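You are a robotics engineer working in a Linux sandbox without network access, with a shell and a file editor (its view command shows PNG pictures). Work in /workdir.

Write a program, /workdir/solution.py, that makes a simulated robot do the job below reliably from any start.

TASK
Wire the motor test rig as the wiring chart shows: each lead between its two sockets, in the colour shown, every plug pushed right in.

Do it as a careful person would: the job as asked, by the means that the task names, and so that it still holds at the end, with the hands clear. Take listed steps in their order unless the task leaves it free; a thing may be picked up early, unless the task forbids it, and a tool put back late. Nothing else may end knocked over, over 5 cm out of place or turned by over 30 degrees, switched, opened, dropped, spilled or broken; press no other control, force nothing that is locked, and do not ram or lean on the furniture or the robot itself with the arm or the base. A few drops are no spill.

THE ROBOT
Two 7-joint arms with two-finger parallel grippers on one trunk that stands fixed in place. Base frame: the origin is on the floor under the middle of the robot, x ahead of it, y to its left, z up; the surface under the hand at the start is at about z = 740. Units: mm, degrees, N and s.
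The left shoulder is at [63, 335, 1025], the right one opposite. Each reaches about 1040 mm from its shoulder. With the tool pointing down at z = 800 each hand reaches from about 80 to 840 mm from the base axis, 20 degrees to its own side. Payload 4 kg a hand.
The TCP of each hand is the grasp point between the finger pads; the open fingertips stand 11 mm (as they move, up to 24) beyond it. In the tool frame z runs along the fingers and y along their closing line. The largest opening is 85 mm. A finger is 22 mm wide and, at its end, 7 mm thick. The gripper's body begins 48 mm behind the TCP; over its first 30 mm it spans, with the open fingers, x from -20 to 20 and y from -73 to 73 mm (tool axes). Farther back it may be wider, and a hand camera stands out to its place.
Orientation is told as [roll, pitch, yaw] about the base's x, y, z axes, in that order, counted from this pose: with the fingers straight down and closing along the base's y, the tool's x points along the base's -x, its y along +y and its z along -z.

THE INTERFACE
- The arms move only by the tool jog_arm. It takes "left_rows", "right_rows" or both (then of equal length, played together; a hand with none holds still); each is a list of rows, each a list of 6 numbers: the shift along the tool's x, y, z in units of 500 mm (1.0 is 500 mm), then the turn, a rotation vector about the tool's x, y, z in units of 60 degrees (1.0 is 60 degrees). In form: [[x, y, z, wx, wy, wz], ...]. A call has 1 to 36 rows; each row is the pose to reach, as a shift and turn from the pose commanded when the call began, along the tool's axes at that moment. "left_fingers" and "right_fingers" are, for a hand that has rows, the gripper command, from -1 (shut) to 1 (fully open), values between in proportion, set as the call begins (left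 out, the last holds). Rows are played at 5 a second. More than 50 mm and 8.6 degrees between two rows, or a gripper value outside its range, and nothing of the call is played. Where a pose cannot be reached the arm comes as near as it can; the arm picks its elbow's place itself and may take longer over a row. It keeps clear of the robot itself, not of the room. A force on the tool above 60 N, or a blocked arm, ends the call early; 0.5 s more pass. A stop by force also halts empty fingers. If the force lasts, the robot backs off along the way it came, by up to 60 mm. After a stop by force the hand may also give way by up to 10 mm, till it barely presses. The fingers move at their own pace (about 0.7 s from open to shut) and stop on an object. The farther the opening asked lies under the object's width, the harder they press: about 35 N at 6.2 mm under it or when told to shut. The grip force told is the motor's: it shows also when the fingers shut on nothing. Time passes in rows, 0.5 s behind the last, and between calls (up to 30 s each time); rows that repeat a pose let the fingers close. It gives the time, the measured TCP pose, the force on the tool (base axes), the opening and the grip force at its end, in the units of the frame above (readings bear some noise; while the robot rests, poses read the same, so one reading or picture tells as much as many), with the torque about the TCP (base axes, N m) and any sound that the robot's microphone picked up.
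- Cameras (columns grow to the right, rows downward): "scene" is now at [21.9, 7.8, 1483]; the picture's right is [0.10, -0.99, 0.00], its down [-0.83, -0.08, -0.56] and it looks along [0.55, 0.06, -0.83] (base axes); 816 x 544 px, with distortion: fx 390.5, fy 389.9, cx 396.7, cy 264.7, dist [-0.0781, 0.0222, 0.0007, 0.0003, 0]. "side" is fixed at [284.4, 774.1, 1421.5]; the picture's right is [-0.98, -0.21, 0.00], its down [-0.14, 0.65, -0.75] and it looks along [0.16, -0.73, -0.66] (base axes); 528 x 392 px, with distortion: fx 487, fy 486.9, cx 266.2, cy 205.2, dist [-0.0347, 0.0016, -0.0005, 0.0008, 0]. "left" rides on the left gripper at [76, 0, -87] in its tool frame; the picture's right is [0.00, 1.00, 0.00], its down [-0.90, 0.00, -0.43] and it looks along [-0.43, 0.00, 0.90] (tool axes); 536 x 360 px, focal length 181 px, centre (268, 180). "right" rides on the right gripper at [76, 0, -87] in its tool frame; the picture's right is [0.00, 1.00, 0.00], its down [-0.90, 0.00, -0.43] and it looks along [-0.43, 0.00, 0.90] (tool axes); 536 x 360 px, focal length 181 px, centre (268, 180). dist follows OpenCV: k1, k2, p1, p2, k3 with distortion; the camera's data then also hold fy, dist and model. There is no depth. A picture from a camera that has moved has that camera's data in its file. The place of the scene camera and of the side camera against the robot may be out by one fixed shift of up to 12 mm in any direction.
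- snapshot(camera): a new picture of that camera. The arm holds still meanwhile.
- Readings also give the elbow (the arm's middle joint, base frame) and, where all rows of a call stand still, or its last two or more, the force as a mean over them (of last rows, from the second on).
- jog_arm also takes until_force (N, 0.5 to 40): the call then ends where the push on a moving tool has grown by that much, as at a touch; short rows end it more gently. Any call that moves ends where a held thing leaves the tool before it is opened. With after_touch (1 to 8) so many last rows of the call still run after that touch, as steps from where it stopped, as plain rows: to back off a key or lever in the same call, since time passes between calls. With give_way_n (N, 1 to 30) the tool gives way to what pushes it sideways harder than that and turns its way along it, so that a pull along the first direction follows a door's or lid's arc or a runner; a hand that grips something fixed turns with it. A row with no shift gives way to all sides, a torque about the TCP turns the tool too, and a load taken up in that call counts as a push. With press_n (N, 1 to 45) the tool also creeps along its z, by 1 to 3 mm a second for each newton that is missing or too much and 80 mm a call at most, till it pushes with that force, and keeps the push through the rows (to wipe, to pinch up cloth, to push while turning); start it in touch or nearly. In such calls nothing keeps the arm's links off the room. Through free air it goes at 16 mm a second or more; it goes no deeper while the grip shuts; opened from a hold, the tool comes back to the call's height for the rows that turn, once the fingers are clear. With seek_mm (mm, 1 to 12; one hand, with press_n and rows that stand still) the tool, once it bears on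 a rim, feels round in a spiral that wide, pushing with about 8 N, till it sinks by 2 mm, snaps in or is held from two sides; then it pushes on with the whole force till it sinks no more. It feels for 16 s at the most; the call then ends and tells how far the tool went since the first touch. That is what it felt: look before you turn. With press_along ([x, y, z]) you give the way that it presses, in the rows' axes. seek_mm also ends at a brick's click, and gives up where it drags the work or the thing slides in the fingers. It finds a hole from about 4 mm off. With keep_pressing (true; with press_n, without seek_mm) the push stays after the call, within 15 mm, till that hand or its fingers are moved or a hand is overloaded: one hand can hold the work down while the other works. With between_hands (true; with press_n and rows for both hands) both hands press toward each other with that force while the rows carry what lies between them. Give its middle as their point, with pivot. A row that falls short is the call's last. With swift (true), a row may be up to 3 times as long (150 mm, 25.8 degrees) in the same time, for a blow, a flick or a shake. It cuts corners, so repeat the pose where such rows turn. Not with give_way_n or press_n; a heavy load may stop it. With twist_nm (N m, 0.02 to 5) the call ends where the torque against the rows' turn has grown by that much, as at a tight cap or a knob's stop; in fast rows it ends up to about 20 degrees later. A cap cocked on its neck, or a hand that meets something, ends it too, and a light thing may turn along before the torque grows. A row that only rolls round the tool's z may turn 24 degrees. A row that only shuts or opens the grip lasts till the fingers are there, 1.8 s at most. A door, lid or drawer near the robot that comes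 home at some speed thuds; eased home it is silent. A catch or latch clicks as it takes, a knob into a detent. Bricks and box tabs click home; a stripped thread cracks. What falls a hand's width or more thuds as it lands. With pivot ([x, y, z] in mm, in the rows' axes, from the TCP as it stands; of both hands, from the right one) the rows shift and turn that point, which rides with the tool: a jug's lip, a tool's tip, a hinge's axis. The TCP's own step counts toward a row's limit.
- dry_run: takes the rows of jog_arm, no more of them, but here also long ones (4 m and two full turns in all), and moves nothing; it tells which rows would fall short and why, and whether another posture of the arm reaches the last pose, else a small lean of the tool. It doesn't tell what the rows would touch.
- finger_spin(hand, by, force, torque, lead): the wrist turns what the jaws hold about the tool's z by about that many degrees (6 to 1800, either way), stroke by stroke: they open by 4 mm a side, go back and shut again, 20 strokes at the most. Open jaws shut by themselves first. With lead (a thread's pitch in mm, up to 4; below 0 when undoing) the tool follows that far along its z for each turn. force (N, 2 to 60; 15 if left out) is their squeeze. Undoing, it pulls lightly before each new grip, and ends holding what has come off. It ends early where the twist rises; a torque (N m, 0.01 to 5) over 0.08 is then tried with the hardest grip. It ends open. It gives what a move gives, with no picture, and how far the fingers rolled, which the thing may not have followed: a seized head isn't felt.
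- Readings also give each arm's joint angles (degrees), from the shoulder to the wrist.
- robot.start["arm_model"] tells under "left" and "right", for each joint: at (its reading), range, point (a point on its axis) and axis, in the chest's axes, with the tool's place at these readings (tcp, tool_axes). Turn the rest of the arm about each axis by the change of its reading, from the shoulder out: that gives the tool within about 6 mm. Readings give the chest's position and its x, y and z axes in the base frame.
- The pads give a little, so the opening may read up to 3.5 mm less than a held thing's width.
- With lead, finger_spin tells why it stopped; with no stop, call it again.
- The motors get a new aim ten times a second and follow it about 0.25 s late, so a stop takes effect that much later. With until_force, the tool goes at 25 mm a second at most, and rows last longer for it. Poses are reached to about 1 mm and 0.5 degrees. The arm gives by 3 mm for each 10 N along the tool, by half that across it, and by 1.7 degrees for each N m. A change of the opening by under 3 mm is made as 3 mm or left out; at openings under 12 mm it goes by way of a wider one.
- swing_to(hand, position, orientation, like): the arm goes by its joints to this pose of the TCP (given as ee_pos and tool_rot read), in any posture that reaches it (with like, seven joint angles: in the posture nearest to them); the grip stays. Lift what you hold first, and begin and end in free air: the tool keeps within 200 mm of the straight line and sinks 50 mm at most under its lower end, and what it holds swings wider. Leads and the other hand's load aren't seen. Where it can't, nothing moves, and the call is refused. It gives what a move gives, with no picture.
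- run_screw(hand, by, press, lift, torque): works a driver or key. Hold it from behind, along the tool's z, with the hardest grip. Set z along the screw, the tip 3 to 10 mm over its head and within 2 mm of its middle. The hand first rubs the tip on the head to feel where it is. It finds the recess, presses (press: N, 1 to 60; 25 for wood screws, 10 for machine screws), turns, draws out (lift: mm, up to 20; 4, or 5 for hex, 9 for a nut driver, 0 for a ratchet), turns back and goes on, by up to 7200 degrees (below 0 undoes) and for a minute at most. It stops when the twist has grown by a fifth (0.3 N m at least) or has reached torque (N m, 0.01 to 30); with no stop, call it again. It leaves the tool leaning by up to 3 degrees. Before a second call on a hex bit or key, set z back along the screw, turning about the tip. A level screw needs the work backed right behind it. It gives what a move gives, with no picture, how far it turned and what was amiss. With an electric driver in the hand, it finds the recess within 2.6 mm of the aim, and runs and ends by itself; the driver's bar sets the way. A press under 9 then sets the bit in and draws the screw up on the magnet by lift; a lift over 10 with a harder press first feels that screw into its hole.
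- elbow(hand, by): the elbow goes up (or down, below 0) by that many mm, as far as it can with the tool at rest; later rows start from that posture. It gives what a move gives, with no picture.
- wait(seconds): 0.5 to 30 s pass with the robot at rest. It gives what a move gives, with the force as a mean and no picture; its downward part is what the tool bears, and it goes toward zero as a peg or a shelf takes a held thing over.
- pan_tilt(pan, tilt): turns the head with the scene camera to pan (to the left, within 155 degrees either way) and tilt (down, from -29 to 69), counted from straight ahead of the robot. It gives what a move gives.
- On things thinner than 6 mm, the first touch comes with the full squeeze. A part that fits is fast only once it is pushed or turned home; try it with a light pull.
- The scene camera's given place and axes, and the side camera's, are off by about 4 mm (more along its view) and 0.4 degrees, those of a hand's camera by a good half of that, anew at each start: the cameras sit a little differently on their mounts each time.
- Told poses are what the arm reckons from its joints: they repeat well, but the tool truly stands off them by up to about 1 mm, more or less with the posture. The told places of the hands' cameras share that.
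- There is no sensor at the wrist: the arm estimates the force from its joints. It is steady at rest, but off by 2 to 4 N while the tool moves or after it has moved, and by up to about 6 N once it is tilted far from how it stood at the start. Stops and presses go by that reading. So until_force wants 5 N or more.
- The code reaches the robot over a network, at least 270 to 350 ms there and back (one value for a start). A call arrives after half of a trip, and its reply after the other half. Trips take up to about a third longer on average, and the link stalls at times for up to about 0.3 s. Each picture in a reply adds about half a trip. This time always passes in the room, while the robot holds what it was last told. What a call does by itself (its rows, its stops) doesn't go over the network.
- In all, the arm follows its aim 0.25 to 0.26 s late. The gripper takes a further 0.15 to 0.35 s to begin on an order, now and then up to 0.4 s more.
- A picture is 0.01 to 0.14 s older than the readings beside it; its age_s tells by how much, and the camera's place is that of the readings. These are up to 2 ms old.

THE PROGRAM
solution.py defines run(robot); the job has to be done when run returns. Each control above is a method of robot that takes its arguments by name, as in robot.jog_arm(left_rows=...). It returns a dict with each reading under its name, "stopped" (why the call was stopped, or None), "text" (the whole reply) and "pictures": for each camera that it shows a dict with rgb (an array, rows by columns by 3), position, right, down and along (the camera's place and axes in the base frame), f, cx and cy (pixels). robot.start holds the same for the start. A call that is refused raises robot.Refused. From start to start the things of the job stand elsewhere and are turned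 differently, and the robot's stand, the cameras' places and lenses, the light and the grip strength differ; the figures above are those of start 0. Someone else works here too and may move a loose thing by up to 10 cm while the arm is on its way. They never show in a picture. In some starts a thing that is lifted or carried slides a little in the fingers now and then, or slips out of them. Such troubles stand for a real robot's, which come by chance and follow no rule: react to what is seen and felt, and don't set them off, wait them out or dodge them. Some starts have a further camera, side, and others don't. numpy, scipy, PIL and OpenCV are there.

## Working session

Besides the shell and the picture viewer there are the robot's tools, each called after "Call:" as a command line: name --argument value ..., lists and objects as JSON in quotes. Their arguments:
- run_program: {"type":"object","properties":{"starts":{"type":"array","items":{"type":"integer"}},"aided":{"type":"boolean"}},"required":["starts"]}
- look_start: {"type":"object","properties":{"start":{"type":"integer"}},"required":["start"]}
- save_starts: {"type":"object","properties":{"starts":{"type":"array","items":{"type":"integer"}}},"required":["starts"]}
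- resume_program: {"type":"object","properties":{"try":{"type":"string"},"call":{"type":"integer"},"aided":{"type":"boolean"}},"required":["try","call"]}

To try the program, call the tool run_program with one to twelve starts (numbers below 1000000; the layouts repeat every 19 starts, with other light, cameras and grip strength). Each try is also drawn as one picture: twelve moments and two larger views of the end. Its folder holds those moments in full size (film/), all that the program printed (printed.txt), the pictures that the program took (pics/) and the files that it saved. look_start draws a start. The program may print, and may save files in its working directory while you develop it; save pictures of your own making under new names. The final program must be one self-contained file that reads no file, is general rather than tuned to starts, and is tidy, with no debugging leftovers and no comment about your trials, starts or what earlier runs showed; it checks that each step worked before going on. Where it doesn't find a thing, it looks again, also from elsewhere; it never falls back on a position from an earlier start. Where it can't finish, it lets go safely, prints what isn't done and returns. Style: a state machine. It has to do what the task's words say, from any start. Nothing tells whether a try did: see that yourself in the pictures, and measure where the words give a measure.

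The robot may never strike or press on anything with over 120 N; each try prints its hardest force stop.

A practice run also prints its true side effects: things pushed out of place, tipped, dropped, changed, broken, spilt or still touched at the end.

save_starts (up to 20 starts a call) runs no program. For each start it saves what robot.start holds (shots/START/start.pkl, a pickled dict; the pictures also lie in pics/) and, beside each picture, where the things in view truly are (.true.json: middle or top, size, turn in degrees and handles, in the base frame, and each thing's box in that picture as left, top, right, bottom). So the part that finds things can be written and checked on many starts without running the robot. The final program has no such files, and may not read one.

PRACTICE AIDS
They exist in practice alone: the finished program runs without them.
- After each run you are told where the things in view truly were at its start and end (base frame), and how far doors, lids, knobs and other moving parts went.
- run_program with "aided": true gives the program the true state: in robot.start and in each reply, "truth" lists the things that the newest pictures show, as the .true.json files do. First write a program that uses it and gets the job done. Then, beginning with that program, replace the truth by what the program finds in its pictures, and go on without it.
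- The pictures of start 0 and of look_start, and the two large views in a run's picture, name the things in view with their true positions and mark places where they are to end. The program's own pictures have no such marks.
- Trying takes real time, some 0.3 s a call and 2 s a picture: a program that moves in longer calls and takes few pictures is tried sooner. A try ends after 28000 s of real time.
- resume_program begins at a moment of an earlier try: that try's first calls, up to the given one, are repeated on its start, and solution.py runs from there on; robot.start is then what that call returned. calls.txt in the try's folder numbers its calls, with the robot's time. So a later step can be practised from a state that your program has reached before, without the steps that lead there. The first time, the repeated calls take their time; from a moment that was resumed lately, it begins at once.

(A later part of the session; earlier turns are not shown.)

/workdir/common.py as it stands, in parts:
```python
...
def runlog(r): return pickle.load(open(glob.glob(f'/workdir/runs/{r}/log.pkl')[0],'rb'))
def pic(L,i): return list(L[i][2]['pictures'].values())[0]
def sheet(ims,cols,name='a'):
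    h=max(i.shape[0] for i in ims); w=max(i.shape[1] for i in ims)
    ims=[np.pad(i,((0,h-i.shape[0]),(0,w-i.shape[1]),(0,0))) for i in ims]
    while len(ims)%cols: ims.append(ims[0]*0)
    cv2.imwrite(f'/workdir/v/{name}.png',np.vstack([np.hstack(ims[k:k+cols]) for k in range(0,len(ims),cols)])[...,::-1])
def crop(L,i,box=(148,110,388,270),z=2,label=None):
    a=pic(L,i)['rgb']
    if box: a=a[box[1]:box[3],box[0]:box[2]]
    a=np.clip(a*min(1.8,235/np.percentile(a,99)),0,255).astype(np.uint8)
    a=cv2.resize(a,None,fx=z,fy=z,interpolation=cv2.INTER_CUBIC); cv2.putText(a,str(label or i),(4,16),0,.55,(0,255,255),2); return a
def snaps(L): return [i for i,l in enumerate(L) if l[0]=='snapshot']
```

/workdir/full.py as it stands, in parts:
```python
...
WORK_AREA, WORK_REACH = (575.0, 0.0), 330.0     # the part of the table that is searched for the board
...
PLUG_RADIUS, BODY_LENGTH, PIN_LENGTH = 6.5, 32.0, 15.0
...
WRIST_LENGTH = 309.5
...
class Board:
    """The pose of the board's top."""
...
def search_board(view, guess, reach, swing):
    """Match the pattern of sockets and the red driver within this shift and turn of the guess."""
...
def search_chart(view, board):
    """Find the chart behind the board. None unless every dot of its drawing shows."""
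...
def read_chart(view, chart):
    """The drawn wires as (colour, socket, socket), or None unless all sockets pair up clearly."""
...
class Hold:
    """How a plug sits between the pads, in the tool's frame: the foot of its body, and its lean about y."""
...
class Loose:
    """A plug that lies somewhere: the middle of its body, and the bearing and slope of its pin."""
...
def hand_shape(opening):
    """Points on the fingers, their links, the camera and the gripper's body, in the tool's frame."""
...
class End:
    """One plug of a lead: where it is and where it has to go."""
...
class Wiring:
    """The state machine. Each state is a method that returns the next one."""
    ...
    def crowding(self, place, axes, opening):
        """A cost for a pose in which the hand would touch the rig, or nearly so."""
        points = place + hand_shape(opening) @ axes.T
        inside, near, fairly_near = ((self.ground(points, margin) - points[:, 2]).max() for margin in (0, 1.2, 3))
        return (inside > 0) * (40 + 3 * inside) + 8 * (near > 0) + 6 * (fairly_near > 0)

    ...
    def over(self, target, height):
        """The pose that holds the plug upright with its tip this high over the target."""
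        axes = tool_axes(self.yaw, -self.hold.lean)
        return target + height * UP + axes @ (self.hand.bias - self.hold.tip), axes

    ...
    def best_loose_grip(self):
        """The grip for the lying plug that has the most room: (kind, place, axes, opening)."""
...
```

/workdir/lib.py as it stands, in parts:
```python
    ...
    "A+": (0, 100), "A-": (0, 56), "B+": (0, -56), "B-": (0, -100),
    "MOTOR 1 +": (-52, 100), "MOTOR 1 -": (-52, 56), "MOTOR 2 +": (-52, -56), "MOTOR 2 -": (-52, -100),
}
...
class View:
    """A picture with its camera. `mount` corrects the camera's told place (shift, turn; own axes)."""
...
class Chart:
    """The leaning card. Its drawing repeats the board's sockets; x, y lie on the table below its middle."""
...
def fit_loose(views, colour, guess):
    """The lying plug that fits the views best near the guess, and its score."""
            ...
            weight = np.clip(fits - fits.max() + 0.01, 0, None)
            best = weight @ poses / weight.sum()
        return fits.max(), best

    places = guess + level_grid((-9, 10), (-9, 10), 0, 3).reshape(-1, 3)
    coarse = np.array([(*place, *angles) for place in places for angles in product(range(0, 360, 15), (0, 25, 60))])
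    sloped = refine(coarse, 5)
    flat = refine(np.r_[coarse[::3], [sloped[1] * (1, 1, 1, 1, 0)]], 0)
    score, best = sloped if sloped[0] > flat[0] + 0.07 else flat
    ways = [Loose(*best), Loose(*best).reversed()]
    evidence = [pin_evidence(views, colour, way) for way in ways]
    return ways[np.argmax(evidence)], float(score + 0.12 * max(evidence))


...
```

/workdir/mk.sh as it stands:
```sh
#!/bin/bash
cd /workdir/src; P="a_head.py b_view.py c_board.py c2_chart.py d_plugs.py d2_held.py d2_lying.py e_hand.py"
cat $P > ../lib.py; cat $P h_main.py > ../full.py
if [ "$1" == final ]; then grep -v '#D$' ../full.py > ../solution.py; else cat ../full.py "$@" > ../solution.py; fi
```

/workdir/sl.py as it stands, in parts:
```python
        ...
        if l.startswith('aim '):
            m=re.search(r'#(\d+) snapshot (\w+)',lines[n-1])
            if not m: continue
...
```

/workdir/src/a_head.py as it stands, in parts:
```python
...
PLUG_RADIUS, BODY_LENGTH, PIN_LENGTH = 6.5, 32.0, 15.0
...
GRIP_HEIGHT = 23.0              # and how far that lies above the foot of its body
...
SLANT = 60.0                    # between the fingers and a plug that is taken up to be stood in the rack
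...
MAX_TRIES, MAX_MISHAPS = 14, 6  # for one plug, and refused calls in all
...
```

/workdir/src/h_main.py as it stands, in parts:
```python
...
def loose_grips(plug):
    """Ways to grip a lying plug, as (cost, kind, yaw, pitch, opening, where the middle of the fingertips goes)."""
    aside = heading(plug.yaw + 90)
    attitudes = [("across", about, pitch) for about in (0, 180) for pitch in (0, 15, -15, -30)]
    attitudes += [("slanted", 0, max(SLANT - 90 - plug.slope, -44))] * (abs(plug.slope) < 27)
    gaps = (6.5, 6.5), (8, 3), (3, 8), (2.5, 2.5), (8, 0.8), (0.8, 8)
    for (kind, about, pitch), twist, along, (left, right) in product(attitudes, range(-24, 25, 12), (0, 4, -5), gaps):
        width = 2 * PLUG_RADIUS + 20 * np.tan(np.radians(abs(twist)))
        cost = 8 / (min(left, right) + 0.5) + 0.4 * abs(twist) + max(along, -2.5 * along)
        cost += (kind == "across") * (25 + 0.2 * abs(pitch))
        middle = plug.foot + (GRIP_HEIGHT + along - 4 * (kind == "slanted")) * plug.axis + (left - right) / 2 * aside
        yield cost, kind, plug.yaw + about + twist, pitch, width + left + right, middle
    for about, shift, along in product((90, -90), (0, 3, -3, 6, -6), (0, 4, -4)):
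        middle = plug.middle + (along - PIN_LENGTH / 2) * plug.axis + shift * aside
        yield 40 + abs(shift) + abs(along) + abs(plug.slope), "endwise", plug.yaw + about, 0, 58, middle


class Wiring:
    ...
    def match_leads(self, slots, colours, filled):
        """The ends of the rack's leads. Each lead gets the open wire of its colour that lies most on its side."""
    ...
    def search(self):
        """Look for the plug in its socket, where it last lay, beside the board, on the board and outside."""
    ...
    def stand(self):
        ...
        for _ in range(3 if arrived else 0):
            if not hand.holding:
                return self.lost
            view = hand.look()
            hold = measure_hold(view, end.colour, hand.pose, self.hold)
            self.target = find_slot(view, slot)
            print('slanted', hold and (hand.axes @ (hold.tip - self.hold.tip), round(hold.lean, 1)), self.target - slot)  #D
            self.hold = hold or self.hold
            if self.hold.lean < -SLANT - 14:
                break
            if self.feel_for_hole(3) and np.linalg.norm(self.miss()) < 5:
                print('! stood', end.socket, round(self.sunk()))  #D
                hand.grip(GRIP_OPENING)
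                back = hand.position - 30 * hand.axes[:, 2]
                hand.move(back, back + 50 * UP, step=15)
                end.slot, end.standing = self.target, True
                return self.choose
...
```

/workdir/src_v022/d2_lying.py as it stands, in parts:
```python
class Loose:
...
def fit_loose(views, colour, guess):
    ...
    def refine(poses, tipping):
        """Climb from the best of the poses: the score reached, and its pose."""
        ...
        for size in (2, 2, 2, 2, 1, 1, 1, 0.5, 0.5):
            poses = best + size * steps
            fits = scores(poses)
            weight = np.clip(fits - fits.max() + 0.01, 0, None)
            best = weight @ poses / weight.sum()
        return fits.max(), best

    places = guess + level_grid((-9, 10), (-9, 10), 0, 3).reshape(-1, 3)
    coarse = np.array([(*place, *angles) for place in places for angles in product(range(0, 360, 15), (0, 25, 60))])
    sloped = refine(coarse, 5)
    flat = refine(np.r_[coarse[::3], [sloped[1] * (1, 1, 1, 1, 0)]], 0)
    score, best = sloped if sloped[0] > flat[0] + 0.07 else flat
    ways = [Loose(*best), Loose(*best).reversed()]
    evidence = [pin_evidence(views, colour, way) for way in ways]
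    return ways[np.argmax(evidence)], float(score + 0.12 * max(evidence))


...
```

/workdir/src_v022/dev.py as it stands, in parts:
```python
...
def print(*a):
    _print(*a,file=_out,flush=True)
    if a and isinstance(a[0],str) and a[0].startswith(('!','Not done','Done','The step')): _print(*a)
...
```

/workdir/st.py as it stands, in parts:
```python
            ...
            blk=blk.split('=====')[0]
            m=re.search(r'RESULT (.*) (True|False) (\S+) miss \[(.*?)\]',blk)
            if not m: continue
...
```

Call:
run_program --starts '[0,4,5,6,10,13,16,18]' --aided true

```text
start 0: the program ran to its end; ended at 108 s after 48 calls; force stops 0; side effects: none; picture: runs/025_start0/film.png
truly, at the start (base frame, mm): yellow lead middle [396.0, 383.0, 748.0]; yellow plug middle [376.0, 280.0, 766.0], turned 90.0 degrees; yellow plug middle [416.0, 280.0, 766.0], turned 90.0 degrees; blue lead middle [476.0, 382.0, 748.0]; blue plug middle [456.0, 280.0, 766.0], turned 90.0 degrees; blue plug middle [496.0, 280.0, 766.0], turned 90.0 degrees; black lead middle [556.0, 383.0, 748.0]; black plug middle [536.0, 280.0, 766.0], turned 90.0 degrees; black plug middle [576.0, 280.0, 766.0], turned 90.0 degrees; red lead middle [636.0, 383.0, 748.0]; red plug middle [616.0, 280.0, 766.0], turned 90.0 degrees; red plug middle [656.0, 280.0, 766.0], turned 90.0 degrees; yellow lead middle [396.0, -173.0, 748.0]; yellow plug middle [376.0, -70.0, 766.0], turned -90.0 degrees; yellow plug middle [416.0, -70.0, 766.0], turned -90.0 degrees; blue lead middle [476.0, -173.0, 748.0]
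truly, at the end (base frame, mm): yellow lead middle [396.0, 383.0, 748.0]; yellow plug middle [376.0, 280.0, 766.0], turned 90.0 degrees; yellow plug middle [416.0, 280.0, 766.0], turned 90.0 degrees; blue lead middle [476.0, 382.0, 748.0]; blue plug middle [456.0, 280.0, 766.0], turned 90.0 degrees; blue plug middle [496.0, 280.0, 766.0], turned 90.0 degrees; black lead middle [556.0, 383.0, 748.0]; black plug middle [536.0, 280.0, 766.0], turned 90.0 degrees; black plug middle [576.0, 280.0, 766.0], turned 90.0 degrees; red lead middle [636.0, 383.0, 748.0]; red plug middle [616.0, 280.0, 766.0], turned 90.0 degrees; red plug middle [656.0, 280.0, 766.0], turned 90.0 degrees; yellow lead middle [418.0, -28.0, 768.0]; yellow plug middle [463.0, 17.0, 783.0], turned -166.0 degrees; yellow plug middle [518.0, 57.0, 783.0], turned -140.0 degrees; blue lead middle [476.0, -173.0, 748.0]
Not done: no plug is home in BATTERY -, BATTERY +, IN, OUT, SIG, GND, V+, PWM, A+, A-, B-, MOTOR 1 +, MOTOR 1 -, MOTOR 2 +

start 4: the program ran to its end; ended at 98 s after 46 calls; force stops 0; side effects: none; picture: runs/025_start4/film.png
truly, at the start (base frame, mm): yellow lead middle [496.0, 283.0, 748.0]; yellow plug middle [476.0, 180.0, 766.0], turned 90.0 degrees; yellow plug middle [516.0, 180.0, 766.0], turned 90.0 degrees; blue lead middle [576.0, 283.0, 748.0]; blue plug middle [556.0, 180.0, 766.0], turned 90.0 degrees; blue plug middle [596.0, 180.0, 766.0], turned 90.0 degrees; black lead middle [656.0, 283.0, 748.0]; black plug middle [636.0, 180.0, 766.0], turned 90.0 degrees; black plug middle [676.0, 180.0, 766.0], turned 90.0 degrees; red lead middle [736.0, 283.0, 748.0]; red plug middle [716.0, 180.0, 766.0], turned 90.0 degrees; red plug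 middle [756.0, 180.0, 766.0], turned 90.0 degrees; yellow lead middle [496.0, -272.0, 748.0]; yellow plug middle [476.0, -170.0, 766.0], turned -90.0 degrees; yellow plug middle [516.0, -170.0, 766.0], turned -90.0 degrees; blue lead middle [576.0, -273.0, 748.0]
truly, at the end (base frame, mm): yellow lead middle [496.0, 283.0, 748.0]; yellow plug middle [476.0, 180.0, 766.0], turned 90.0 degrees; yellow plug middle [516.0, 180.0, 766.0], turned 90.0 degrees; blue lead middle [576.0, 283.0, 748.0]; blue plug middle [556.0, 180.0, 766.0], turned 90.0 degrees; blue plug middle [596.0, 180.0, 766.0], turned 90.0 degrees; black lead middle [656.0, 283.0, 748.0]; black plug middle [636.0, 180.0, 766.0], turned 90.0 degrees; black plug middle [676.0, 180.0, 766.0], turned 90.0 degrees; red lead middle [736.0, 283.0, 748.0]; red plug middle [716.0, 180.0, 766.0], turned 90.0 degrees; red plug middle [756.0, 180.0, 766.0], turned 90.0 degrees; yellow lead middle [511.0, -138.0, 766.0]; yellow plug middle [550.0, -89.0, 782.0], turned -163.0 degrees; yellow plug middle [604.0, -49.0, 783.0], turned -136.0 degrees; blue lead middle [576.0, -273.0, 748.0]
Not done: no plug is home in BATTERY -, BATTERY +, IN, OUT, SIG, GND, V+, PWM, A+, A-, B-, MOTOR 1 +, MOTOR 1 -, MOTOR 2 +

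start 5: the program ran to its end; ended at 104 s after 48 calls; force stops 0; side effects: none; picture: runs/025_start5/film.png
truly, at the start (base frame, mm): yellow lead middle [396.0, 383.0, 748.0]; yellow plug middle [376.0, 280.0, 766.0], turned 90.0 degrees; yellow plug middle [416.0, 280.0, 766.0], turned 90.0 degrees; blue lead middle [476.0, 382.0, 748.0]; blue plug middle [456.0, 280.0, 766.0], turned 90.0 degrees; blue plug middle [496.0, 280.0, 766.0], turned 90.0 degrees; black lead middle [556.0, 383.0, 748.0]; black plug middle [536.0, 280.0, 766.0], turned 90.0 degrees; black plug middle [576.0, 280.0, 766.0], turned 90.0 degrees; red lead middle [636.0, 383.0, 748.0]; red plug middle [616.0, 280.0, 766.0], turned 90.0 degrees; red plug middle [656.0, 280.0, 766.0], turned 90.0 degrees; yellow lead middle [396.0, -173.0, 748.0]; yellow plug middle [376.0, -70.0, 766.0], turned -90.0 degrees; yellow plug middle [416.0, -70.0, 766.0], turned -90.0 degrees; blue lead middle [476.0, -173.0, 748.0]
truly, at the end (base frame, mm): yellow lead middle [396.0, 383.0, 748.0]; yellow plug middle [376.0, 280.0, 766.0], turned 90.0 degrees; yellow plug middle [416.0, 280.0, 766.0], turned 90.0 degrees; blue lead middle [476.0, 382.0, 748.0]; blue plug middle [456.0, 280.0, 766.0], turned 90.0 degrees; blue plug middle [496.0, 280.0, 766.0], turned 90.0 degrees; black lead middle [556.0, 383.0, 748.0]; black plug middle [536.0, 280.0, 766.0], turned 90.0 degrees; black plug middle [576.0, 280.0, 766.0], turned 90.0 degrees; red lead middle [636.0, 383.0, 748.0]; red plug middle [616.0, 280.0, 766.0], turned 90.0 degrees; red plug middle [656.0, 280.0, 766.0], turned 90.0 degrees; yellow lead middle [394.0, -59.0, 765.0]; yellow plug middle [418.0, -2.0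, 783.0], turned -151.0 degrees; yellow plug middle [465.0, 47.0, 783.0], turned -124.0 degrees; blue lead middle [476.0, -173.0, 748.0]
Not done: no plug is home in BATTERY -, BATTERY +, IN, OUT, SIG, GND, V+, PWM, A+, A-, B-, MOTOR 1 +, MOTOR 1 -, MOTOR 2 +

start 6: the program ran to its end; ended at 110 s after 46 calls; force stops 0; side effects: none; picture: runs/025_start6/film.png
truly, at the start (base frame, mm): yellow lead middle [496.0, 283.0, 748.0]; yellow plug middle [476.0, 180.0, 766.0], turned 90.0 degrees; yellow plug middle [516.0, 180.0, 766.0], turned 90.0 degrees; blue lead middle [576.0, 283.0, 748.0]; blue plug middle [556.0, 180.0, 766.0], turned 90.0 degrees; blue plug middle [596.0, 180.0, 766.0], turned 90.0 degrees; black lead middle [656.0, 283.0, 748.0]; black plug middle [636.0, 180.0, 766.0], turned 90.0 degrees; black plug middle [676.0, 180.0, 766.0], turned 90.0 degrees; red lead middle [736.0, 283.0, 748.0]; red plug middle [716.0, 180.0, 766.0], turned 90.0 degrees; red plug middle [756.0, 180.0, 766.0], turned 90.0 degrees; yellow lead middle [496.0, -272.0, 748.0]; yellow plug middle [476.0, -170.0, 766.0], turned -90.0 degrees; yellow plug middle [516.0, -170.0, 766.0], turned -90.0 degrees; blue lead middle [576.0, -273.0, 748.0]
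truly, at the end (base frame, mm): yellow lead middle [496.0, 283.0, 748.0]; yellow plug middle [476.0, 180.0, 766.0], turned 90.0 degrees; yellow plug middle [516.0, 180.0, 766.0], turned 90.0 degrees; blue lead middle [576.0, 283.0, 748.0]; blue plug middle [556.0, 180.0, 766.0], turned 90.0 degrees; blue plug middle [596.0, 180.0, 766.0], turned 90.0 degrees; black lead middle [656.0, 283.0, 748.0]; black plug middle [636.0, 180.0, 766.0], turned 90.0 degrees; black plug middle [676.0, 180.0, 766.0], turned 90.0 degrees; red lead middle [736.0, 283.0, 748.0]; red plug middle [716.0, 180.0, 766.0], turned 90.0 degrees; red plug middle [756.0, 180.0, 766.0], turned 90.0 degrees; yellow lead middle [493.0, -154.0, 765.0]; yellow plug middle [520.0, -98.0, 782.0], turned -152.0 degrees; yellow plug middle [570.0, -51.0, 782.0], turned -129.0 degrees; blue lead middle [576.0, -273.0, 748.0]
Not done: no plug is home in BATTERY -, BATTERY +, IN, OUT, SIG, GND, V+, PWM, A+, A-, B-, MOTOR 1 +, MOTOR 1 -, MOTOR 2 +

start 10: the program ran to its end; ended at 95 s after 46 calls; force stops 0; side effects: none; picture: runs/025_start10/film.png
truly, at the start (base frame, mm): yellow lead middle [496.0, 283.0, 748.0]; yellow plug middle [476.0, 180.0, 766.0], turned 90.0 degrees; yellow plug middle [516.0, 180.0, 766.0], turned 90.0 degrees; blue lead middle [576.0, 283.0, 748.0]; blue plug middle [556.0, 180.0, 766.0], turned 90.0 degrees; blue plug middle [596.0, 180.0, 766.0], turned 90.0 degrees; black lead middle [656.0, 283.0, 748.0]; black plug middle [636.0, 180.0, 766.0], turned 90.0 degrees; black plug middle [676.0, 180.0, 766.0], turned 90.0 degrees; red lead middle [736.0, 283.0, 748.0]; red plug middle [716.0, 180.0, 766.0], turned 90.0 degrees; red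 plug middle [756.0, 180.0, 766.0], turned 90.0 degrees; yellow lead middle [496.0, -272.0, 748.0]; yellow plug middle [476.0, -170.0, 766.0], turned -90.0 degrees; yellow plug middle [516.0, -170.0, 766.0], turned -90.0 degrees; blue lead middle [576.0, -273.0, 748.0]
truly, at the end (base frame, mm): yellow lead middle [496.0, 283.0, 748.0]; yellow plug middle [476.0, 180.0, 766.0], turned 90.0 degrees; yellow plug middle [516.0, 180.0, 766.0], turned 90.0 degrees; blue lead middle [576.0, 283.0, 748.0]; blue plug middle [556.0, 180.0, 766.0], turned 90.0 degrees; blue plug middle [596.0, 180.0, 766.0], turned 90.0 degrees; black lead middle [656.0, 283.0, 748.0]; black plug middle [636.0, 180.0, 766.0], turned 90.0 degrees; black plug middle [676.0, 180.0, 766.0], turned 90.0 degrees; red lead middle [736.0, 283.0, 748.0]; red plug middle [716.0, 180.0, 766.0], turned 90.0 degrees; red plug middle [756.0, 180.0, 766.0], turned 90.0 degrees; yellow lead middle [520.0, -138.0, 767.0]; yellow plug middle [566.0, -97.0, 783.0], turned -171.0 degrees; yellow plug middle [621.0, -56.0, 783.0], turned -135.0 degrees; blue lead middle [576.0, -273.0, 748.0]
Not done: no plug is home in BATTERY -, BATTERY +, IN, OUT, SIG, GND, V+, PWM, A+, A-, B-, MOTOR 1 +, MOTOR 1 -, MOTOR 2 +

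start 13: the program ran to its end; ended at 99 s after 46 calls; force stops 0; side effects: none; picture: runs/025_start13/film.png
truly, at the start (base frame, mm): yellow lead middle [446.0, 183.0, 748.0]; yellow plug middle [426.0, 80.0, 766.0], turned 90.0 degrees; yellow plug middle [466.0, 80.0, 766.0], turned 90.0 degrees; blue lead middle [526.0, 183.0, 748.0]; blue plug middle [506.0, 80.0, 766.0], turned 90.0 degrees; blue plug middle [546.0, 80.0, 766.0], turned 90.0 degrees; black lead middle [606.0, 183.0, 748.0]; black plug middle [586.0, 80.0, 766.0], turned 90.0 degrees; black plug middle [626.0, 80.0, 766.0], turned 90.0 degrees; red lead middle [686.0, 183.0, 748.0]; red plug middle [666.0, 80.0, 766.0], turned 90.0 degrees; red plug middle [706.0, 80.0, 766.0], turned 90.0 degrees; yellow lead middle [446.0, -372.0, 748.0]; yellow plug middle [426.0, -270.0, 766.0], turned -90.0 degrees; yellow plug middle [466.0, -270.0, 766.0], turned -90.0 degrees; blue lead middle [526.0, -373.0, 748.0]
truly, at the end (base frame, mm): yellow lead middle [446.0, 183.0, 748.0]; yellow plug middle [426.0, 80.0, 766.0], turned 90.0 degrees; yellow plug middle [466.0, 80.0, 766.0], turned 90.0 degrees; blue lead middle [526.0, 183.0, 748.0]; blue plug middle [506.0, 80.0, 766.0], turned 90.0 degrees; blue plug middle [546.0, 80.0, 766.0], turned 90.0 degrees; black lead middle [606.0, 183.0, 748.0]; black plug middle [586.0, 80.0, 766.0], turned 90.0 degrees; black plug middle [626.0, 80.0, 766.0], turned 90.0 degrees; red lead middle [686.0, 183.0, 748.0]; red plug middle [666.0, 80.0, 766.0], turned 90.0 degrees; red plug middle [706.0, 80.0, 766.0], turned 90.0 degrees; yellow lead middle [457.0, -250.0, 765.0]; yellow plug middle [493.0, -201.0, 783.0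], turned -162.0 degrees; yellow plug middle [546.0, -158.0, 783.0], turned -133.0 degrees; blue lead middle [526.0, -373.0, 748.0]
Not done: no plug is home in BATTERY -, BATTERY +, IN, OUT, SIG, GND, V+, PWM, A+, A-, B-, MOTOR 1 +, MOTOR 1 -, MOTOR 2 +

start 16: the program ran to its end; ended at 95 s after 46 calls; force stops 0; side effects: none; picture: runs/025_start16/film.png
truly, at the start (base frame, mm): yellow lead middle [396.0, 333.0, 748.0]; yellow plug middle [376.0, 230.0, 766.0], turned 90.0 degrees; yellow plug middle [416.0, 230.0, 766.0], turned 90.0 degrees; blue lead middle [476.0, 332.0, 748.0]; blue plug middle [456.0, 230.0, 766.0], turned 90.0 degrees; blue plug middle [496.0, 230.0, 766.0], turned 90.0 degrees; black lead middle [556.0, 333.0, 748.0]; black plug middle [536.0, 230.0, 766.0], turned 90.0 degrees; black plug middle [576.0, 230.0, 766.0], turned 90.0 degrees; red lead middle [636.0, 333.0, 748.0]; red plug middle [616.0, 230.0, 766.0], turned 90.0 degrees; red plug middle [656.0, 230.0, 766.0], turned 90.0 degrees; yellow lead middle [396.0, -223.0, 748.0]; yellow plug middle [376.0, -120.0, 766.0], turned -90.0 degrees; yellow plug middle [416.0, -120.0, 766.0], turned -90.0 degrees; blue lead middle [476.0, -223.0, 748.0]
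truly, at the end (base frame, mm): yellow lead middle [396.0, 333.0, 748.0]; yellow plug middle [376.0, 230.0, 766.0], turned 90.0 degrees; yellow plug middle [416.0, 230.0, 766.0], turned 90.0 degrees; blue lead middle [476.0, 332.0, 748.0]; blue plug middle [456.0, 230.0, 766.0], turned 90.0 degrees; blue plug middle [496.0, 230.0, 766.0], turned 90.0 degrees; black lead middle [556.0, 333.0, 748.0]; black plug middle [536.0, 230.0, 766.0], turned 90.0 degrees; black plug middle [576.0, 230.0, 766.0], turned 90.0 degrees; red lead middle [636.0, 333.0, 748.0]; red plug middle [616.0, 230.0, 766.0], turned 90.0 degrees; red plug middle [656.0, 230.0, 766.0], turned 90.0 degrees; yellow lead middle [409.0, -82.0, 766.0]; yellow plug middle [445.0, -30.0, 783.0], turned -156.0 degrees; yellow plug middle [501.0, 8.0, 782.0], turned -139.0 degrees; blue lead middle [476.0, -223.0, 748.0]
Not done: no plug is home in BATTERY -, BATTERY +, IN, OUT, SIG, GND, V+, PWM, A+, A-, B-, MOTOR 1 +, MOTOR 1 -, MOTOR 2 +

start 18: the program ran to its end; ended at 93 s after 46 calls; force stops 0; side effects: none; picture: runs/025_start18/film.png
truly, at the start (base frame, mm): yellow lead middle [346.0, 183.0, 748.0]; yellow plug middle [326.0, 80.0, 766.0], turned 90.0 degrees; yellow plug middle [366.0, 80.0, 766.0], turned 90.0 degrees; blue lead middle [426.0, 183.0, 748.0]; blue plug middle [406.0, 80.0, 766.0], turned 90.0 degrees; blue plug middle [446.0, 80.0, 766.0], turned 90.0 degrees; black lead middle [506.0, 183.0, 748.0]; black plug middle [486.0, 80.0, 766.0], turned 90.0 degrees; black plug middle [526.0, 80.0, 766.0], turned 90.0 degrees; red lead middle [586.0, 183.0, 748.0]; red plug middle [566.0, 80.0, 766.0], turned 90.0 degrees; red plug middle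 [606.0, 80.0, 766.0], turned 90.0 degrees; yellow lead middle [346.0, -372.0, 748.0]; yellow plug middle [326.0, -270.0, 766.0], turned -90.0 degrees; yellow plug middle [366.0, -270.0, 766.0], turned -90.0 degrees; blue lead middle [426.0, -373.0, 748.0]
truly, at the end (base frame, mm): yellow lead middle [346.0, 183.0, 748.0]; yellow plug middle [326.0, 80.0, 766.0], turned 90.0 degrees; yellow plug middle [366.0, 80.0, 766.0], turned 90.0 degrees; blue lead middle [426.0, 183.0, 748.0]; blue plug middle [406.0, 80.0, 766.0], turned 90.0 degrees; blue plug middle [446.0, 80.0, 766.0], turned 90.0 degrees; black lead middle [506.0, 183.0, 748.0]; black plug middle [486.0, 80.0, 766.0], turned 90.0 degrees; black plug middle [526.0, 80.0, 766.0], turned 90.0 degrees; red lead middle [586.0, 183.0, 748.0]; red plug middle [566.0, 80.0, 766.0], turned 90.0 degrees; red plug middle [606.0, 80.0, 766.0], turned 90.0 degrees; yellow lead middle [347.0, -252.0, 766.0]; yellow plug middle [377.0, -197.0, 783.0], turned -153.0 degrees; yellow plug middle [431.0, -155.0, 783.0], turned -135.0 degrees; blue lead middle [426.0, -373.0, 748.0]
Not done: no plug is home in BATTERY -, BATTERY +, IN, OUT, SIG, GND, V+, PWM, A+, A-, B-, MOTOR 1 +, MOTOR 1 -, MOTOR 2 +
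```

```bash
cd /workdir && cat > t8.py <<'E'
from common import *
import glob,sys
ims=[]
for r in sorted(glob.glob(f'runs/{sys.argv[1]}*')):
    L=runlog(r[5:]); ims.append(crop(L,snaps(L)[-1],(128,10,408,230),1.0,r[14:]))
sheet(ims,4)
E
python t8.py 025
```

```text
(no output)
```

View /workdir/v/a.png

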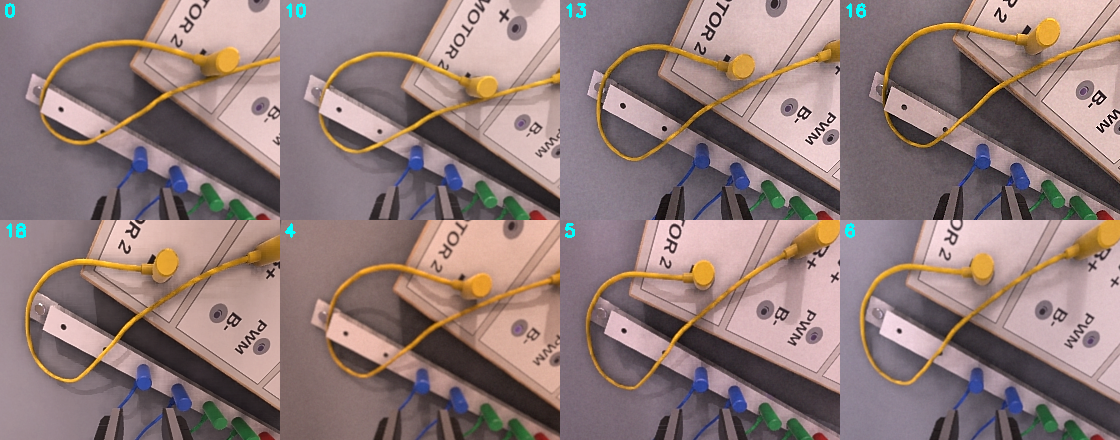

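```bash
cd /workdir && cat > t7.py <<'E'
import re,glob,sys,numpy as np
from common import *
src=open('lib.py').read().replace("    score, best = sloped if","    print('  sloped %.2f z %.1f s %.0f | flat %.2f z %.1f | d %.2f'%(sloped[0],sloped[1][2],sloped[1][4],flat[0],flat[1][2],sloped[0]-flat[0]),end='')\n    score, best = sloped if")
exec(src)
for run in sys.argv[1:]:
    T=open(f'runs/{run}/log.txt').read().split('\n'); L=runlog(run); mount={}; snapsl=[]; sock=None
    for l in T:
        m=re.match(r'  #(\d+) snapshot (\w+)',l)
        if m: snapsl.append(int(m.group(1))); hand=m.group(2)
        m=re.match(r'mount \[(.*?)\] \[(.*?)\] white \[(.*?)\]',l)
        if m: mount[hand]=[np.array(g.split(),float) for g in m.groups()]
        m=re.match(r'search (.*)',l)
        if m: sock=m.group(1)
        m=re.match(r'examine \[(.*?)\] (\S+) (.*)',l)
        if m and float(m.group(2))>0.7:
            col={'A+':'yellow','MOTOR 1 +':'yellow','B+':'yellow','MOTOR 2 -':'yellow','A-':'blue','MOTOR 1 -':'blue','B-':'blue','MOTOR 2 +':'blue','GND':'black','BATTERY -':'black','PWM':'green','SIG':'green'}.get(sock,'red')
            g=np.array(re.search(r'\[(.*?)\]',m.group(3)).group(1).split(','),float); g[2]=np.array(m.group(1).split(),float)[2]
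            views=[View(pic(L,i),mount[hand][0],mount[hand][2]) for i in snapsl[-3:]]
            print(run[-8:],sock,'rest %.1f'%(mount[hand][1][2]-34+6.5),end=''); fit_loose(views,col,g); print()
E
python t7.py 023_start23 023_start213 021_start134 021_start148 021_start118
```

```text
_start23 A+ rest 746.8  sloped 0.62 z 747.4 s 29 | flat 0.58 z 746.9 | d 0.04
_start23 A+ rest 746.8  sloped 0.88 z 747.6 s -11 | flat 0.87 z 747.2 | d 0.01
_start23 MOTOR 1 - rest 746.8  sloped 0.80 z 747.6 s -3 | flat 0.80 z 747.9 | d 0.00
_start23 MOTOR 1 - rest 746.8  sloped 0.82 z 748.0 s -2 | flat 0.82 z 748.0 | d 0.00
_start23 A- rest 746.8  sloped 0.75 z 782.5 s -2 | flat 0.75 z 782.5 | d 0.00
_start23 A- rest 746.8  sloped 0.80 z 753.7 s -25 | flat 0.65 z 752.9 | d 0.16
_start23 A- rest 746.8  sloped 0.77 z 751.7 s 22 | flat 0.69 z 749.8 | d 0.08
_start23 A- rest 746.8  sloped 0.67 z 750.0 s 3 | flat 0.68 z 749.7 | d -0.01
_start23 A- rest 746.8  sloped 0.75 z 751.4 s -21 | flat 0.66 z 749.6 | d 0.09
_start23 A- rest 746.8  sloped 0.67 z 749.0 s 11 | flat 0.67 z 749.8 | d 0.00
_start23 A- rest 746.8  sloped 0.78 z 752.8 s -23 | flat 0.66 z 751.3 | d 0.11
_start23 A- rest 746.8  sloped 0.77 z 752.1 s 23 | flat 0.66 z 750.7 | d 0.11
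_start23 A- rest 746.8  sloped 0.66 z 748.6 s 14 | flat 0.67 z 750.8 | d -0.01
_start23 A- rest 746.8  sloped 0.77 z 752.6 s 24 | flat 0.67 z 749.4 | d 0.10
_start23 A- rest 746.8  sloped 0.79 z 753.1 s -21 | flat 0.67 z 750.5 | d 0.12
_start23 A- rest 746.8  sloped 0.78 z 752.1 s 23 | flat 0.69 z 749.3 | d 0.09
_start23 A- rest 746.8  sloped 0.80 z 752.4 s -23 | flat 0.68 z 751.5 | d 0.12
_start23 A- rest 746.8  sloped 0.81 z 752.9 s 25 | flat 0.70 z 750.2 | d 0.11
start213 A+ rest 745.8  sloped 0.89 z 779.3 s 14 | flat 0.87 z 779.4 | d 0.02
start213 A+ rest 745.8  sloped 0.89 z 745.8 s -6 | flat 0.88 z 745.6 | d 0.01
start213 A+ rest 745.8  sloped 0.88 z 745.4 s -7 | flat 0.87 z 745.6 | d 0.01
start134 V+ rest 745.5  sloped 0.78 z 746.5 s 32 | flat 0.81 z 745.4 | d -0.03
start134 V+ rest 745.5  sloped 0.73 z 746.2 s 17 | flat 0.76 z 746.8 | d -0.03
start134 V+ rest 745.5  sloped 0.78 z 745.9 s 9 | flat 0.78 z 745.3 | d 0.00
start148 BATTERY + rest 746.8  sloped 0.71 z 747.6 s -9 | flat 0.71 z 747.8 | d -0.00
start148 BATTERY + rest 746.8  sloped 0.84 z 747.9 s 31 | flat 0.87 z 746.7 | d -0.03
start148 BATTERY + rest 746.8  sloped 0.87 z 746.3 s -0 | flat 0.87 z 746.4 | d 0.00
start118 A+ rest 746.7  sloped 0.87 z 780.2 s 6 | flat 0.86 z 780.3 | d 0.01
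```

```bash
cd /workdir && python - <<'E'
p='src/d2_lying.py'
s=open(p).read()
old=s[s.index("    coarse = np.array([(*place, *angles)"):s.index("    score, best = sloped if")]
new="""    level = np.array([(*place, yaw, 0) for place, yaw in product(places, range(0, 360, 15))])
    sloped = refine(np.concatenate([level + (0, 0, rise, 0, slope) for rise, slope in ((0, 25), (6, 25), (0, 60))]), 5)
    flat = refine(np.r_[level, [sloped[1] * (1, 1, 1, 1, 0)]], 0)
"""
s=s.replace(old,new).replace("flat[0] + 0.07","flat[0] + 0.06")
open(p,'w').write(s)
E
./mk.sh dev.py; python t7.py 023_start23 023_start213 021_start134 021_start148 021_start153 021_start167 021_start172 021_start186 021_start191 021_start118 | awk '{$1=$1};1'
```

```text
_start23 A+ rest 746.8 sloped 0.62 z 747.4 s 29 | flat 0.58 z 746.9 | d 0.04
_start23 A+ rest 746.8 sloped 0.85 z 747.4 s 11 | flat 0.87 z 747.3 | d -0.01
_start23 MOTOR 1 - rest 746.8 sloped 0.78 z 747.3 s 11 | flat 0.80 z 747.9 | d -0.02
_start23 MOTOR 1 - rest 746.8 sloped 0.82 z 748.0 s -1 | flat 0.82 z 748.0 | d -0.00
_start23 A- rest 746.8 sloped 0.75 z 784.0 s 22 | flat 0.75 z 782.7 | d -0.00
_start23 A- rest 746.8 sloped 0.81 z 753.7 s 25 | flat 0.65 z 753.0 | d 0.16
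_start23 A- rest 746.8 sloped 0.77 z 751.7 s 21 | flat 0.69 z 749.8 | d 0.08
_start23 A- rest 746.8 sloped 0.74 z 752.0 s 22 | flat 0.68 z 750.0 | d 0.07
_start23 A- rest 746.8 sloped 0.75 z 751.4 s 21 | flat 0.66 z 749.6 | d 0.09
_start23 A- rest 746.8 sloped 0.76 z 751.9 s 22 | flat 0.67 z 749.8 | d 0.09
_start23 A- rest 746.8 sloped 0.78 z 753.0 s 25 | flat 0.66 z 751.3 | d 0.12
_start23 A- rest 746.8 sloped 0.77 z 752.1 s 23 | flat 0.66 z 750.7 | d 0.11
_start23 A- rest 746.8 sloped 0.81 z 752.8 s 24 | flat 0.67 z 750.9 | d 0.14
_start23 A- rest 746.8 sloped 0.77 z 752.6 s 24 | flat 0.67 z 749.5 | d 0.10
_start23 A- rest 746.8 sloped 0.80 z 752.9 s 24 | flat 0.67 z 750.6 | d 0.13
_start23 A- rest 746.8 sloped 0.78 z 752.1 s 23 | flat 0.69 z 749.3 | d 0.09
_start23 A- rest 746.8 sloped 0.80 z 752.3 s 23 | flat 0.68 z 751.4 | d 0.12
_start23 A- rest 746.8 sloped 0.81 z 752.9 s 25 | flat 0.69 z 750.2 | d 0.11
start213 A+ rest 745.8 sloped 0.89 z 779.3 s 14 | flat 0.87 z 779.4 | d 0.02
start213 A+ rest 745.8 sloped 0.89 z 745.8 s -8 | flat 0.88 z 745.7 | d 0.01
start213 A+ rest 745.8 sloped 0.86 z 746.4 s 16 | flat 0.87 z 745.6 | d -0.01
start134 V+ rest 745.5 sloped 0.78 z 746.5 s 32 | flat 0.81 z 745.4 | d -0.03
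start134 V+ rest 745.5 sloped 0.73 z 746.2 s 17 | flat 0.76 z 746.8 | d -0.03
start134 V+ rest 745.5 sloped 0.78 z 745.6 s -6 | flat 0.78 z 745.4 | d 0.00
start148 BATTERY + rest 746.8 sloped 0.72 z 748.9 s 17 | flat 0.71 z 747.8 | d 0.01
start148 BATTERY + rest 746.8 sloped 0.84 z 747.9 s 31 | flat 0.87 z 746.7 | d -0.03
start148 BATTERY + rest 746.8 sloped 0.87 z 746.3 s -0 | flat 0.87 z 746.4 | d 0.00
start153 V+ rest 746.4 sloped 0.82 z 746.4 s -4 | flat 0.80 z 746.1 | d 0.01
start153 V+ rest 746.4 sloped 0.83 z 748.2 s 3 | flat 0.82 z 747.9 | d 0.01
start167 BATTERY + rest 746.6 sloped 0.86 z 749.0 s 20 | flat 0.83 z 747.2 | d 0.03
start167 BATTERY + rest 746.6 sloped 0.93 z 746.1 s 2 | flat 0.93 z 746.1 | d 0.00
start172 V+ rest 746.3 sloped 0.85 z 746.4 s -0 | flat 0.84 z 746.3 | d 0.01
start172 V+ rest 746.3 sloped 0.68 z 750.7 s 14 | flat 0.66 z 748.7 | d 0.02
start186 BATTERY + rest 747.1 sloped 0.86 z 749.7 s 23 | flat 0.83 z 747.8 | d 0.03
start186 BATTERY + rest 747.1 sloped 0.92 z 748.6 s 5 | flat 0.93 z 747.5 | d -0.01
start191 V+ rest 745.8 sloped 0.81 z 747.3 s 6 | flat 0.80 z 746.9 | d 0.01
start191 V+ rest 745.8 sloped 0.85 z 745.5 s 4 | flat 0.85 z 745.3 | d 0.00
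start191 V+ rest 745.8 sloped 0.79 z 750.6 s 32 | flat 0.80 z 747.5 | d -0.02
start118 A+ rest 746.7 sloped 0.87 z 780.2 s 6 | flat 0.86 z 780.3 | d 0.01
```

```bash
cd /workdir && cat > t6.py <<'E'
import types
from common import runlog,pic
from full import *
L=runlog('023_start23'); v=View(pic(L,5)); b,_=search_board(v,Board(*WORK_AREA,774,0),330,30); c=search_chart(v,b); print(c.foot,c.yaw,c.lean, read_chart(v,c))
w=Wiring(types.SimpleNamespace(start={})); w.board=Board(601,14,774.26,-0.6); w.chart=c; w.hand=h=w.hands[0]
w.racks[h]=np.linspace([474.97,181.42,758.26],[755.23,180.35,758.26],8)
w.ends=[End(h,'blue',w.racks[h][k],'A-',k>3) for k in range(8)]; w.end=w.ends[3]
for lean in (-60,-70,-75,-80,-85):
    w.hold=Hold([-18,0,30],lean); w.yaw=125
    p,a=w.over(w.racks[h][3],-PIN_LENGTH); pts=p+hand_shape(27)@a.T
    print(lean,p.round(),'crowd',w.crowding(p,a,27),'lowest',(pts[:,2]-740).min().round(1),'wrist',(p-WRIST_LENGTH*a[:,2])[2].round()-740)
for s in (-20,0,15,22,26):
    w.loose=Loose(540,279,746.8+abs(s)/4,122,s); k,p,a,o=w.best_loose_grip(); print(s,np.degrees(np.arccos(-a[:,2]@w.loose.axis)).round(),(p+hand_shape(o)@a.T)[:,2].min()-740.26, 'cam',(p+np.array([92,0,-85])@a.T)[2]-740.26)
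E
python t6.py; sed -n 700,706p runs/023_start23/log.txt | cut -c1-120; grep -n "rings" runs/023_start23/log.txt | tail -2
```

```text
[824.99057098 176.4499058  740.        ] -7.525555885258707 30.07205864083075 [('black', 'GND', 'BATTERY -'), ('red', 'IN', 'BATTERY +'), ('blue', 'MOTOR 2 +', 'B-'), ('red', 'V+', 'OUT'), ('green', 'PWM', 'SIG'), ('blue', 'MOTOR 1 -', 'A-'), ('yellow', 'MOTOR 1 +', 'A+'), ('yellow', 'MOTOR 2 -', 'B+')]
-60 [585. 195. 789.] crowd 0.0 lowest 27.8 wrist 204.0
-70 [582. 199. 785.] crowd 0.0 lowest 21.9 wrist 151.0
-75 [581. 201. 783.] crowd 0.0 lowest 11.3 wrist 124.0
-80 [580. 203. 781.] crowd 0.0 lowest 0.8 wrist 95.0
-85 [579. 204. 779.] crowd 83.49746433451696 lowest -9.6 wrist 66.0
grip A- slanted 1 yaw 122 pitch -10 opening 26 crowd 0 plug [540. 279. 752.] 122 -20
-20 60.0 3.5660604299769147 cam 95.25818385595835
grip A- slanted 1 yaw 122 pitch -30 opening 26 crowd 0 plug [540. 279. 747.] 122 0
0 60.0 1.0 cam 53.67534350481367
grip A- across 30 yaw 122 pitch 0 opening 26 crowd 0 plug [540. 279. 751.] 122 15
15 105.0 1.0 cam 108.30094417408532
grip A- across 30 yaw 122 pitch 0 opening 26 crowd 0 plug [540. 279. 752.] 122 22
22 112.0 1.0 cam 108.30094417408532
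grip A- across 30 yaw 122 pitch 0 opening 26 crowd 0 plug [540. 279. 753.] 122 26
26 116.0 1.0 cam 108.30094417408532
  #406 977.8 l [517.6, 275.1, 803.5] [0.0, -29.9, 25.4] F [1.1, -0.5, -1.5] o 12.8 j7 62  
  #407 981.0 l [518.5, 275.2, 769.1] [-0.6, -29.8, 25.7] F [0.6, -0.8, 1.4] o 12.8 j7 67 {'l_force': 6} row 11 (left): t
laid [531.08 280.96 746.86] True [0.51 0.21 5.28]
  #408 982.5 l [518.5, 274.8, 768.8] [-0.6, -29.8, 25.7] F [1.8, -1.3, 1.5] o 27.6 j7 67 {'fingers': -0.36} 
  #409 984.6 l [518.3, 274.8, 844.4] [-0.6, -29.8, 25.7] F [1.2, -1.5, -0.8] o 27.6 j7 70  
===== choose A-
===== search A-
1433:rings 1 [-0.06 -0.01 -0.   -0.  ]
1456:rings 0 [0. 0. 0. 0.]
```

```bash
cd /workdir && python - <<'E'
p='src/h_main.py'
s=open(p).read()
old=s[s.index("    attitudes = [(\"across\", about"):s.index("        middle = plug.foot + (GRIP_HEIGHT + along")]
new='''    attitudes = [(25 + 0.2 * abs(pitch), "across", about, pitch) for about in (0, 180) for pitch in (0, 15, -15, -30)]
    attitudes += [(0.6 * more, "slanted", 0, SLANT + more - 90 - plug.slope) for more in (0, 5, 10, 15)
                  if -25 < plug.slope < 15 + more]
    gaps = (6.5, 6.5), (8, 3), (3, 8), (2.5, 2.5), (8, 0.8), (0.8, 8)
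    for attitude, twist, along, (left, right) in product(attitudes, range(-24, 25, 12), (0, 4, -5), gaps):
        cost, kind, about, pitch = attitude
        width = 2 * PLUG_RADIUS + 20 * np.tan(np.radians(abs(twist)))
        cost += 8 / (min(left, right) + 0.5) + 0.4 * abs(twist) + max(along, -2.5 * along)
'''
s=s.replace(old,new)
old="if self.hold.lean < -SLANT - 14:"
assert old in s
s=s.replace(old,"if self.hold.lean < -SLANT - 19:")
open(p,'w').write(s)
E
cat > src/x2.py <<'E'
# dev only: go on from the state of 023_start23
def run(robot):
    w=Wiring(robot); w.board=Board(601,14,774.26,-0.6); w.chart=Chart(825,176.4,740,-7.5); w.hand=h=w.hands[0]
    h.mount=np.array([0.78,-1.33,2.26,-0.02,0.13,0.29]); h.white=np.array([210.69,195.77,196.31])
    w.racks[h]=np.linspace([474.97,181.42,758.26],[755.23,180.35,758.26],8); w.unsurveyed=[]
    w.wires=[('black','GND','BATTERY -'),('red','IN','BATTERY +'),('blue','MOTOR 1 -','A-'),('yellow','MOTOR 1 +','A+')]
    w.ends=w.match_leads(w.racks[h],['yellow','blue','black','red'],np.arange(8)>3)
    for e in w.ends[:3]: e.done=True
    e=w.ends[3]; e.laid=True; e.lies_at=np.array([531,281,746.9])
    for e in w.ends[4:]: e.tries=MAX_TRIES
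    w.study_chart=w.choose
    w.run()
E
./mk.sh x2.py dev.py; python t6.py | tail -10
```

```text
grip A- slanted 1 yaw 122 pitch -10 opening 26 crowd 0 plug [540. 279. 752.] 122 -20
-20 60.0 3.5660604299769147 cam 95.25818385595835
grip A- slanted 1 yaw 122 pitch -30 opening 26 crowd 0 plug [540. 279. 747.] 122 0
0 60.0 1.0 cam 53.67534350481367
grip A- slanted 7 yaw 122 pitch -35 opening 26 crowd 0 plug [540. 279. 751.] 122 15
15 70.0 1.0 cam 42.72288464808173
grip A- slanted 11 yaw 122 pitch -37 opening 24 crowd 0 plug [540. 279. 752.] 122 22
22 75.0 1.9161802197521638 cam 39.26199192912247
grip A- slanted 16 yaw 122 pitch -41 opening 26 crowd 6 plug [540. 279. 753.] 122 26
26 75.0 2.7248865596327505 cam 30.89318526102784
```

Call:
resume_program --try "023_start23" --call 409 --aided true

```text
start 23: the program ran to its end; ended at 1035 s after 27 calls; force stops 0; side effects: none; picture: runs/026_start23/film.png
truly, at the start (base frame, mm): yellow lead middle [496.0, 283.0, 748.0]; yellow plug middle [476.0, 180.0, 766.0], turned 90.0 degrees; yellow plug middle [516.0, 180.0, 766.0], turned 90.0 degrees; blue lead middle [576.0, 283.0, 748.0]; blue plug middle [556.0, 180.0, 766.0], turned 90.0 degrees; blue plug middle [596.0, 180.0, 766.0], turned 90.0 degrees; black lead middle [656.0, 283.0, 748.0]; black plug middle [636.0, 180.0, 766.0], turned 90.0 degrees; black plug middle [676.0, 180.0, 766.0], turned 90.0 degrees; red lead middle [736.0, 283.0, 748.0]; red plug middle [716.0, 180.0, 766.0], turned 90.0 degrees; red plug middle [756.0, 180.0, 766.0], turned 90.0 degrees; yellow lead middle [496.0, -272.0, 748.0]; yellow plug middle [476.0, -170.0, 766.0], turned -90.0 degrees; yellow plug middle [516.0, -170.0, 766.0], turned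 -90.0 degrees; blue lead middle [576.0, -273.0, 748.0]
truly, at the end (base frame, mm): yellow lead middle [528.0, 177.0, 774.0]; yellow plug middle [549.0, 115.0, 783.0], turned 144.0 degrees; yellow plug middle [601.0, 114.0, 783.0], turned 143.0 degrees; blue lead middle [553.0, 197.0, 780.0]; blue plug middle [542.0, 279.0, 754.0], turned 63.0 degrees; blue plug middle [548.0, 71.0, 783.0], turned 117.0 degrees; black lead middle [657.0, 283.0, 748.0]; black plug middle [635.0, 180.0, 767.0], turned 89.0 degrees; black plug middle [676.0, 180.0, 766.0], turned 90.0 degrees; red lead middle [765.0, 127.0, 771.0]; red plug middle [715.0, 180.0, 767.0], turned 35.0 degrees; red plug middle [692.0, 19.0, 783.0], turned 114.0 degrees; yellow lead middle [496.0, -272.0, 748.0]; yellow plug middle [476.0, -170.0, 766.0], turned -90.0 degrees; yellow plug middle [516.0, -170.0, 766.0], turned -90.0 degrees; blue lead middle [576.0, -273.0, 748.0]
Not done: no plug is home in OUT, SIG, V+, PWM, A+, A-, B+, B-, MOTOR 1 +, MOTOR 1 -, MOTOR 2 +, MOTOR 2 -
```

```bash
cd /workdir; cut -c1-150 runs/026_start23/log.txt | head -30
```

```text
===== choose None
===== find IN
  #1 988.3 l [768.1, 185.3, 839.3] [0.0, -3.1, 20.0] F [1.7, 1.2, -0.7] o 27.6 j7 142 {'fingers': -0.36} 
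  #2 snapshot left
plug [754.64 181.15 758.26] [-0.59  0.8  -0.  ] 0.79 cord 90.0
===== pick IN
  #3 990.6 l [753.6, 180.7, 822.7] [0.3, -5.8, 20.0] F [-1.2, 0.1, 1.0] o 27.6 j7 136  
  #4 992.5 l [753.1, 180.5, 794.5] [-0.3, -6.2, 20.0] F [3.1, 1.3, 1.3] o 27.6 j7 135  
  #5 994.0 l [753.4, 180.2, 795.0] [-0.3, -6.2, 20.0] F [3.0, 0.7, 1.5] o 13.2 j7 135 {'fingers': -1.0} 
===== carry IN
  #6 998.1 l [691.8, 18.3, 869.1] [0.0, -5.8, 44.2] F [-0.2, 0.5, -1.4] o 12.8 j7 101  
===== aim IN
  #7 snapshot left
rings 7 [-2.43  0.25  0.   -0.17]
aim (array([-1.04,  1.49,  0.04]), -0.2)
  #8 1001.4 l [690.4, 16.6, 836.8] [0.0, -5.9, 44.6] F [-1.0, 0.1, 1.3] o 12.8 j7 99 {'l_force': 12} 
  #9 snapshot left
rings 7 [ 0.05 -0.04  0.   -0.02]
aim (array([ 0.83, -0.37, -0.02]), 0.1)
===== insert IN
  #10 1003.5 l [690.0, 17.6, 831.1] [0.0, -5.9, 44.1] F [0.1, -0.4, 0.4] o 12.8 j7 99 {'l_force': 12} 
  #11 1006.2 l [690.7, 17.3, 821.6] [0.2, -6.0, 44.7] F [-0.8, 0.9, 5.4] o 12.8 j7 99 {'l_force': 6} 
touch 4.4
  #12 1007.9 l [690.3, 17.6, 817.4] [-0.1, -6.1, 44.7] F [-0.7, -1.1, 5.9] o 12.8 j7 98 {'press_n': 10, 'e_way_n': 1} 
direct 8.6
sought 8.6
  #13 1010.3 l [690.1, 17.4, 810.8] [-0.2, -6.3, 44.7] F [-2.4, -1.0, 19.1] o 12.8 j7 98 {'press_n': 20, 'e_way_n': 1} heard: snap
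RESULT IN True 15.2 miss [ 0.03  0.43 -0.  ] bias [0. 0. 0.]
  #14 1012.1 l [690.0, 17.3, 810.6] [-0.2, -6.3, 44.7] F [-0.3, -1.3, 0.4] o 27.6 j7 98 {'fingers': -0.36} 
  #15 1013.9 l [688.2, 19.4, 844.7] [0.5, -5.7, 44.6] F [-0.4, -0.6, -0.6] o 27.1 j7 100  
```

```bash
cd /workdir && sed -i 's/np.arange(8)>3)/np.arange(8)>=0)/; s/    for e in w.ends\[:3\]: e.done=True/    for e in w.ends[:3]: e.done=True\n    for e in w.ends[:4]: e.standing=False/' src/x2.py && ./mk.sh x2.py dev.py
```

```text
(no output)
```

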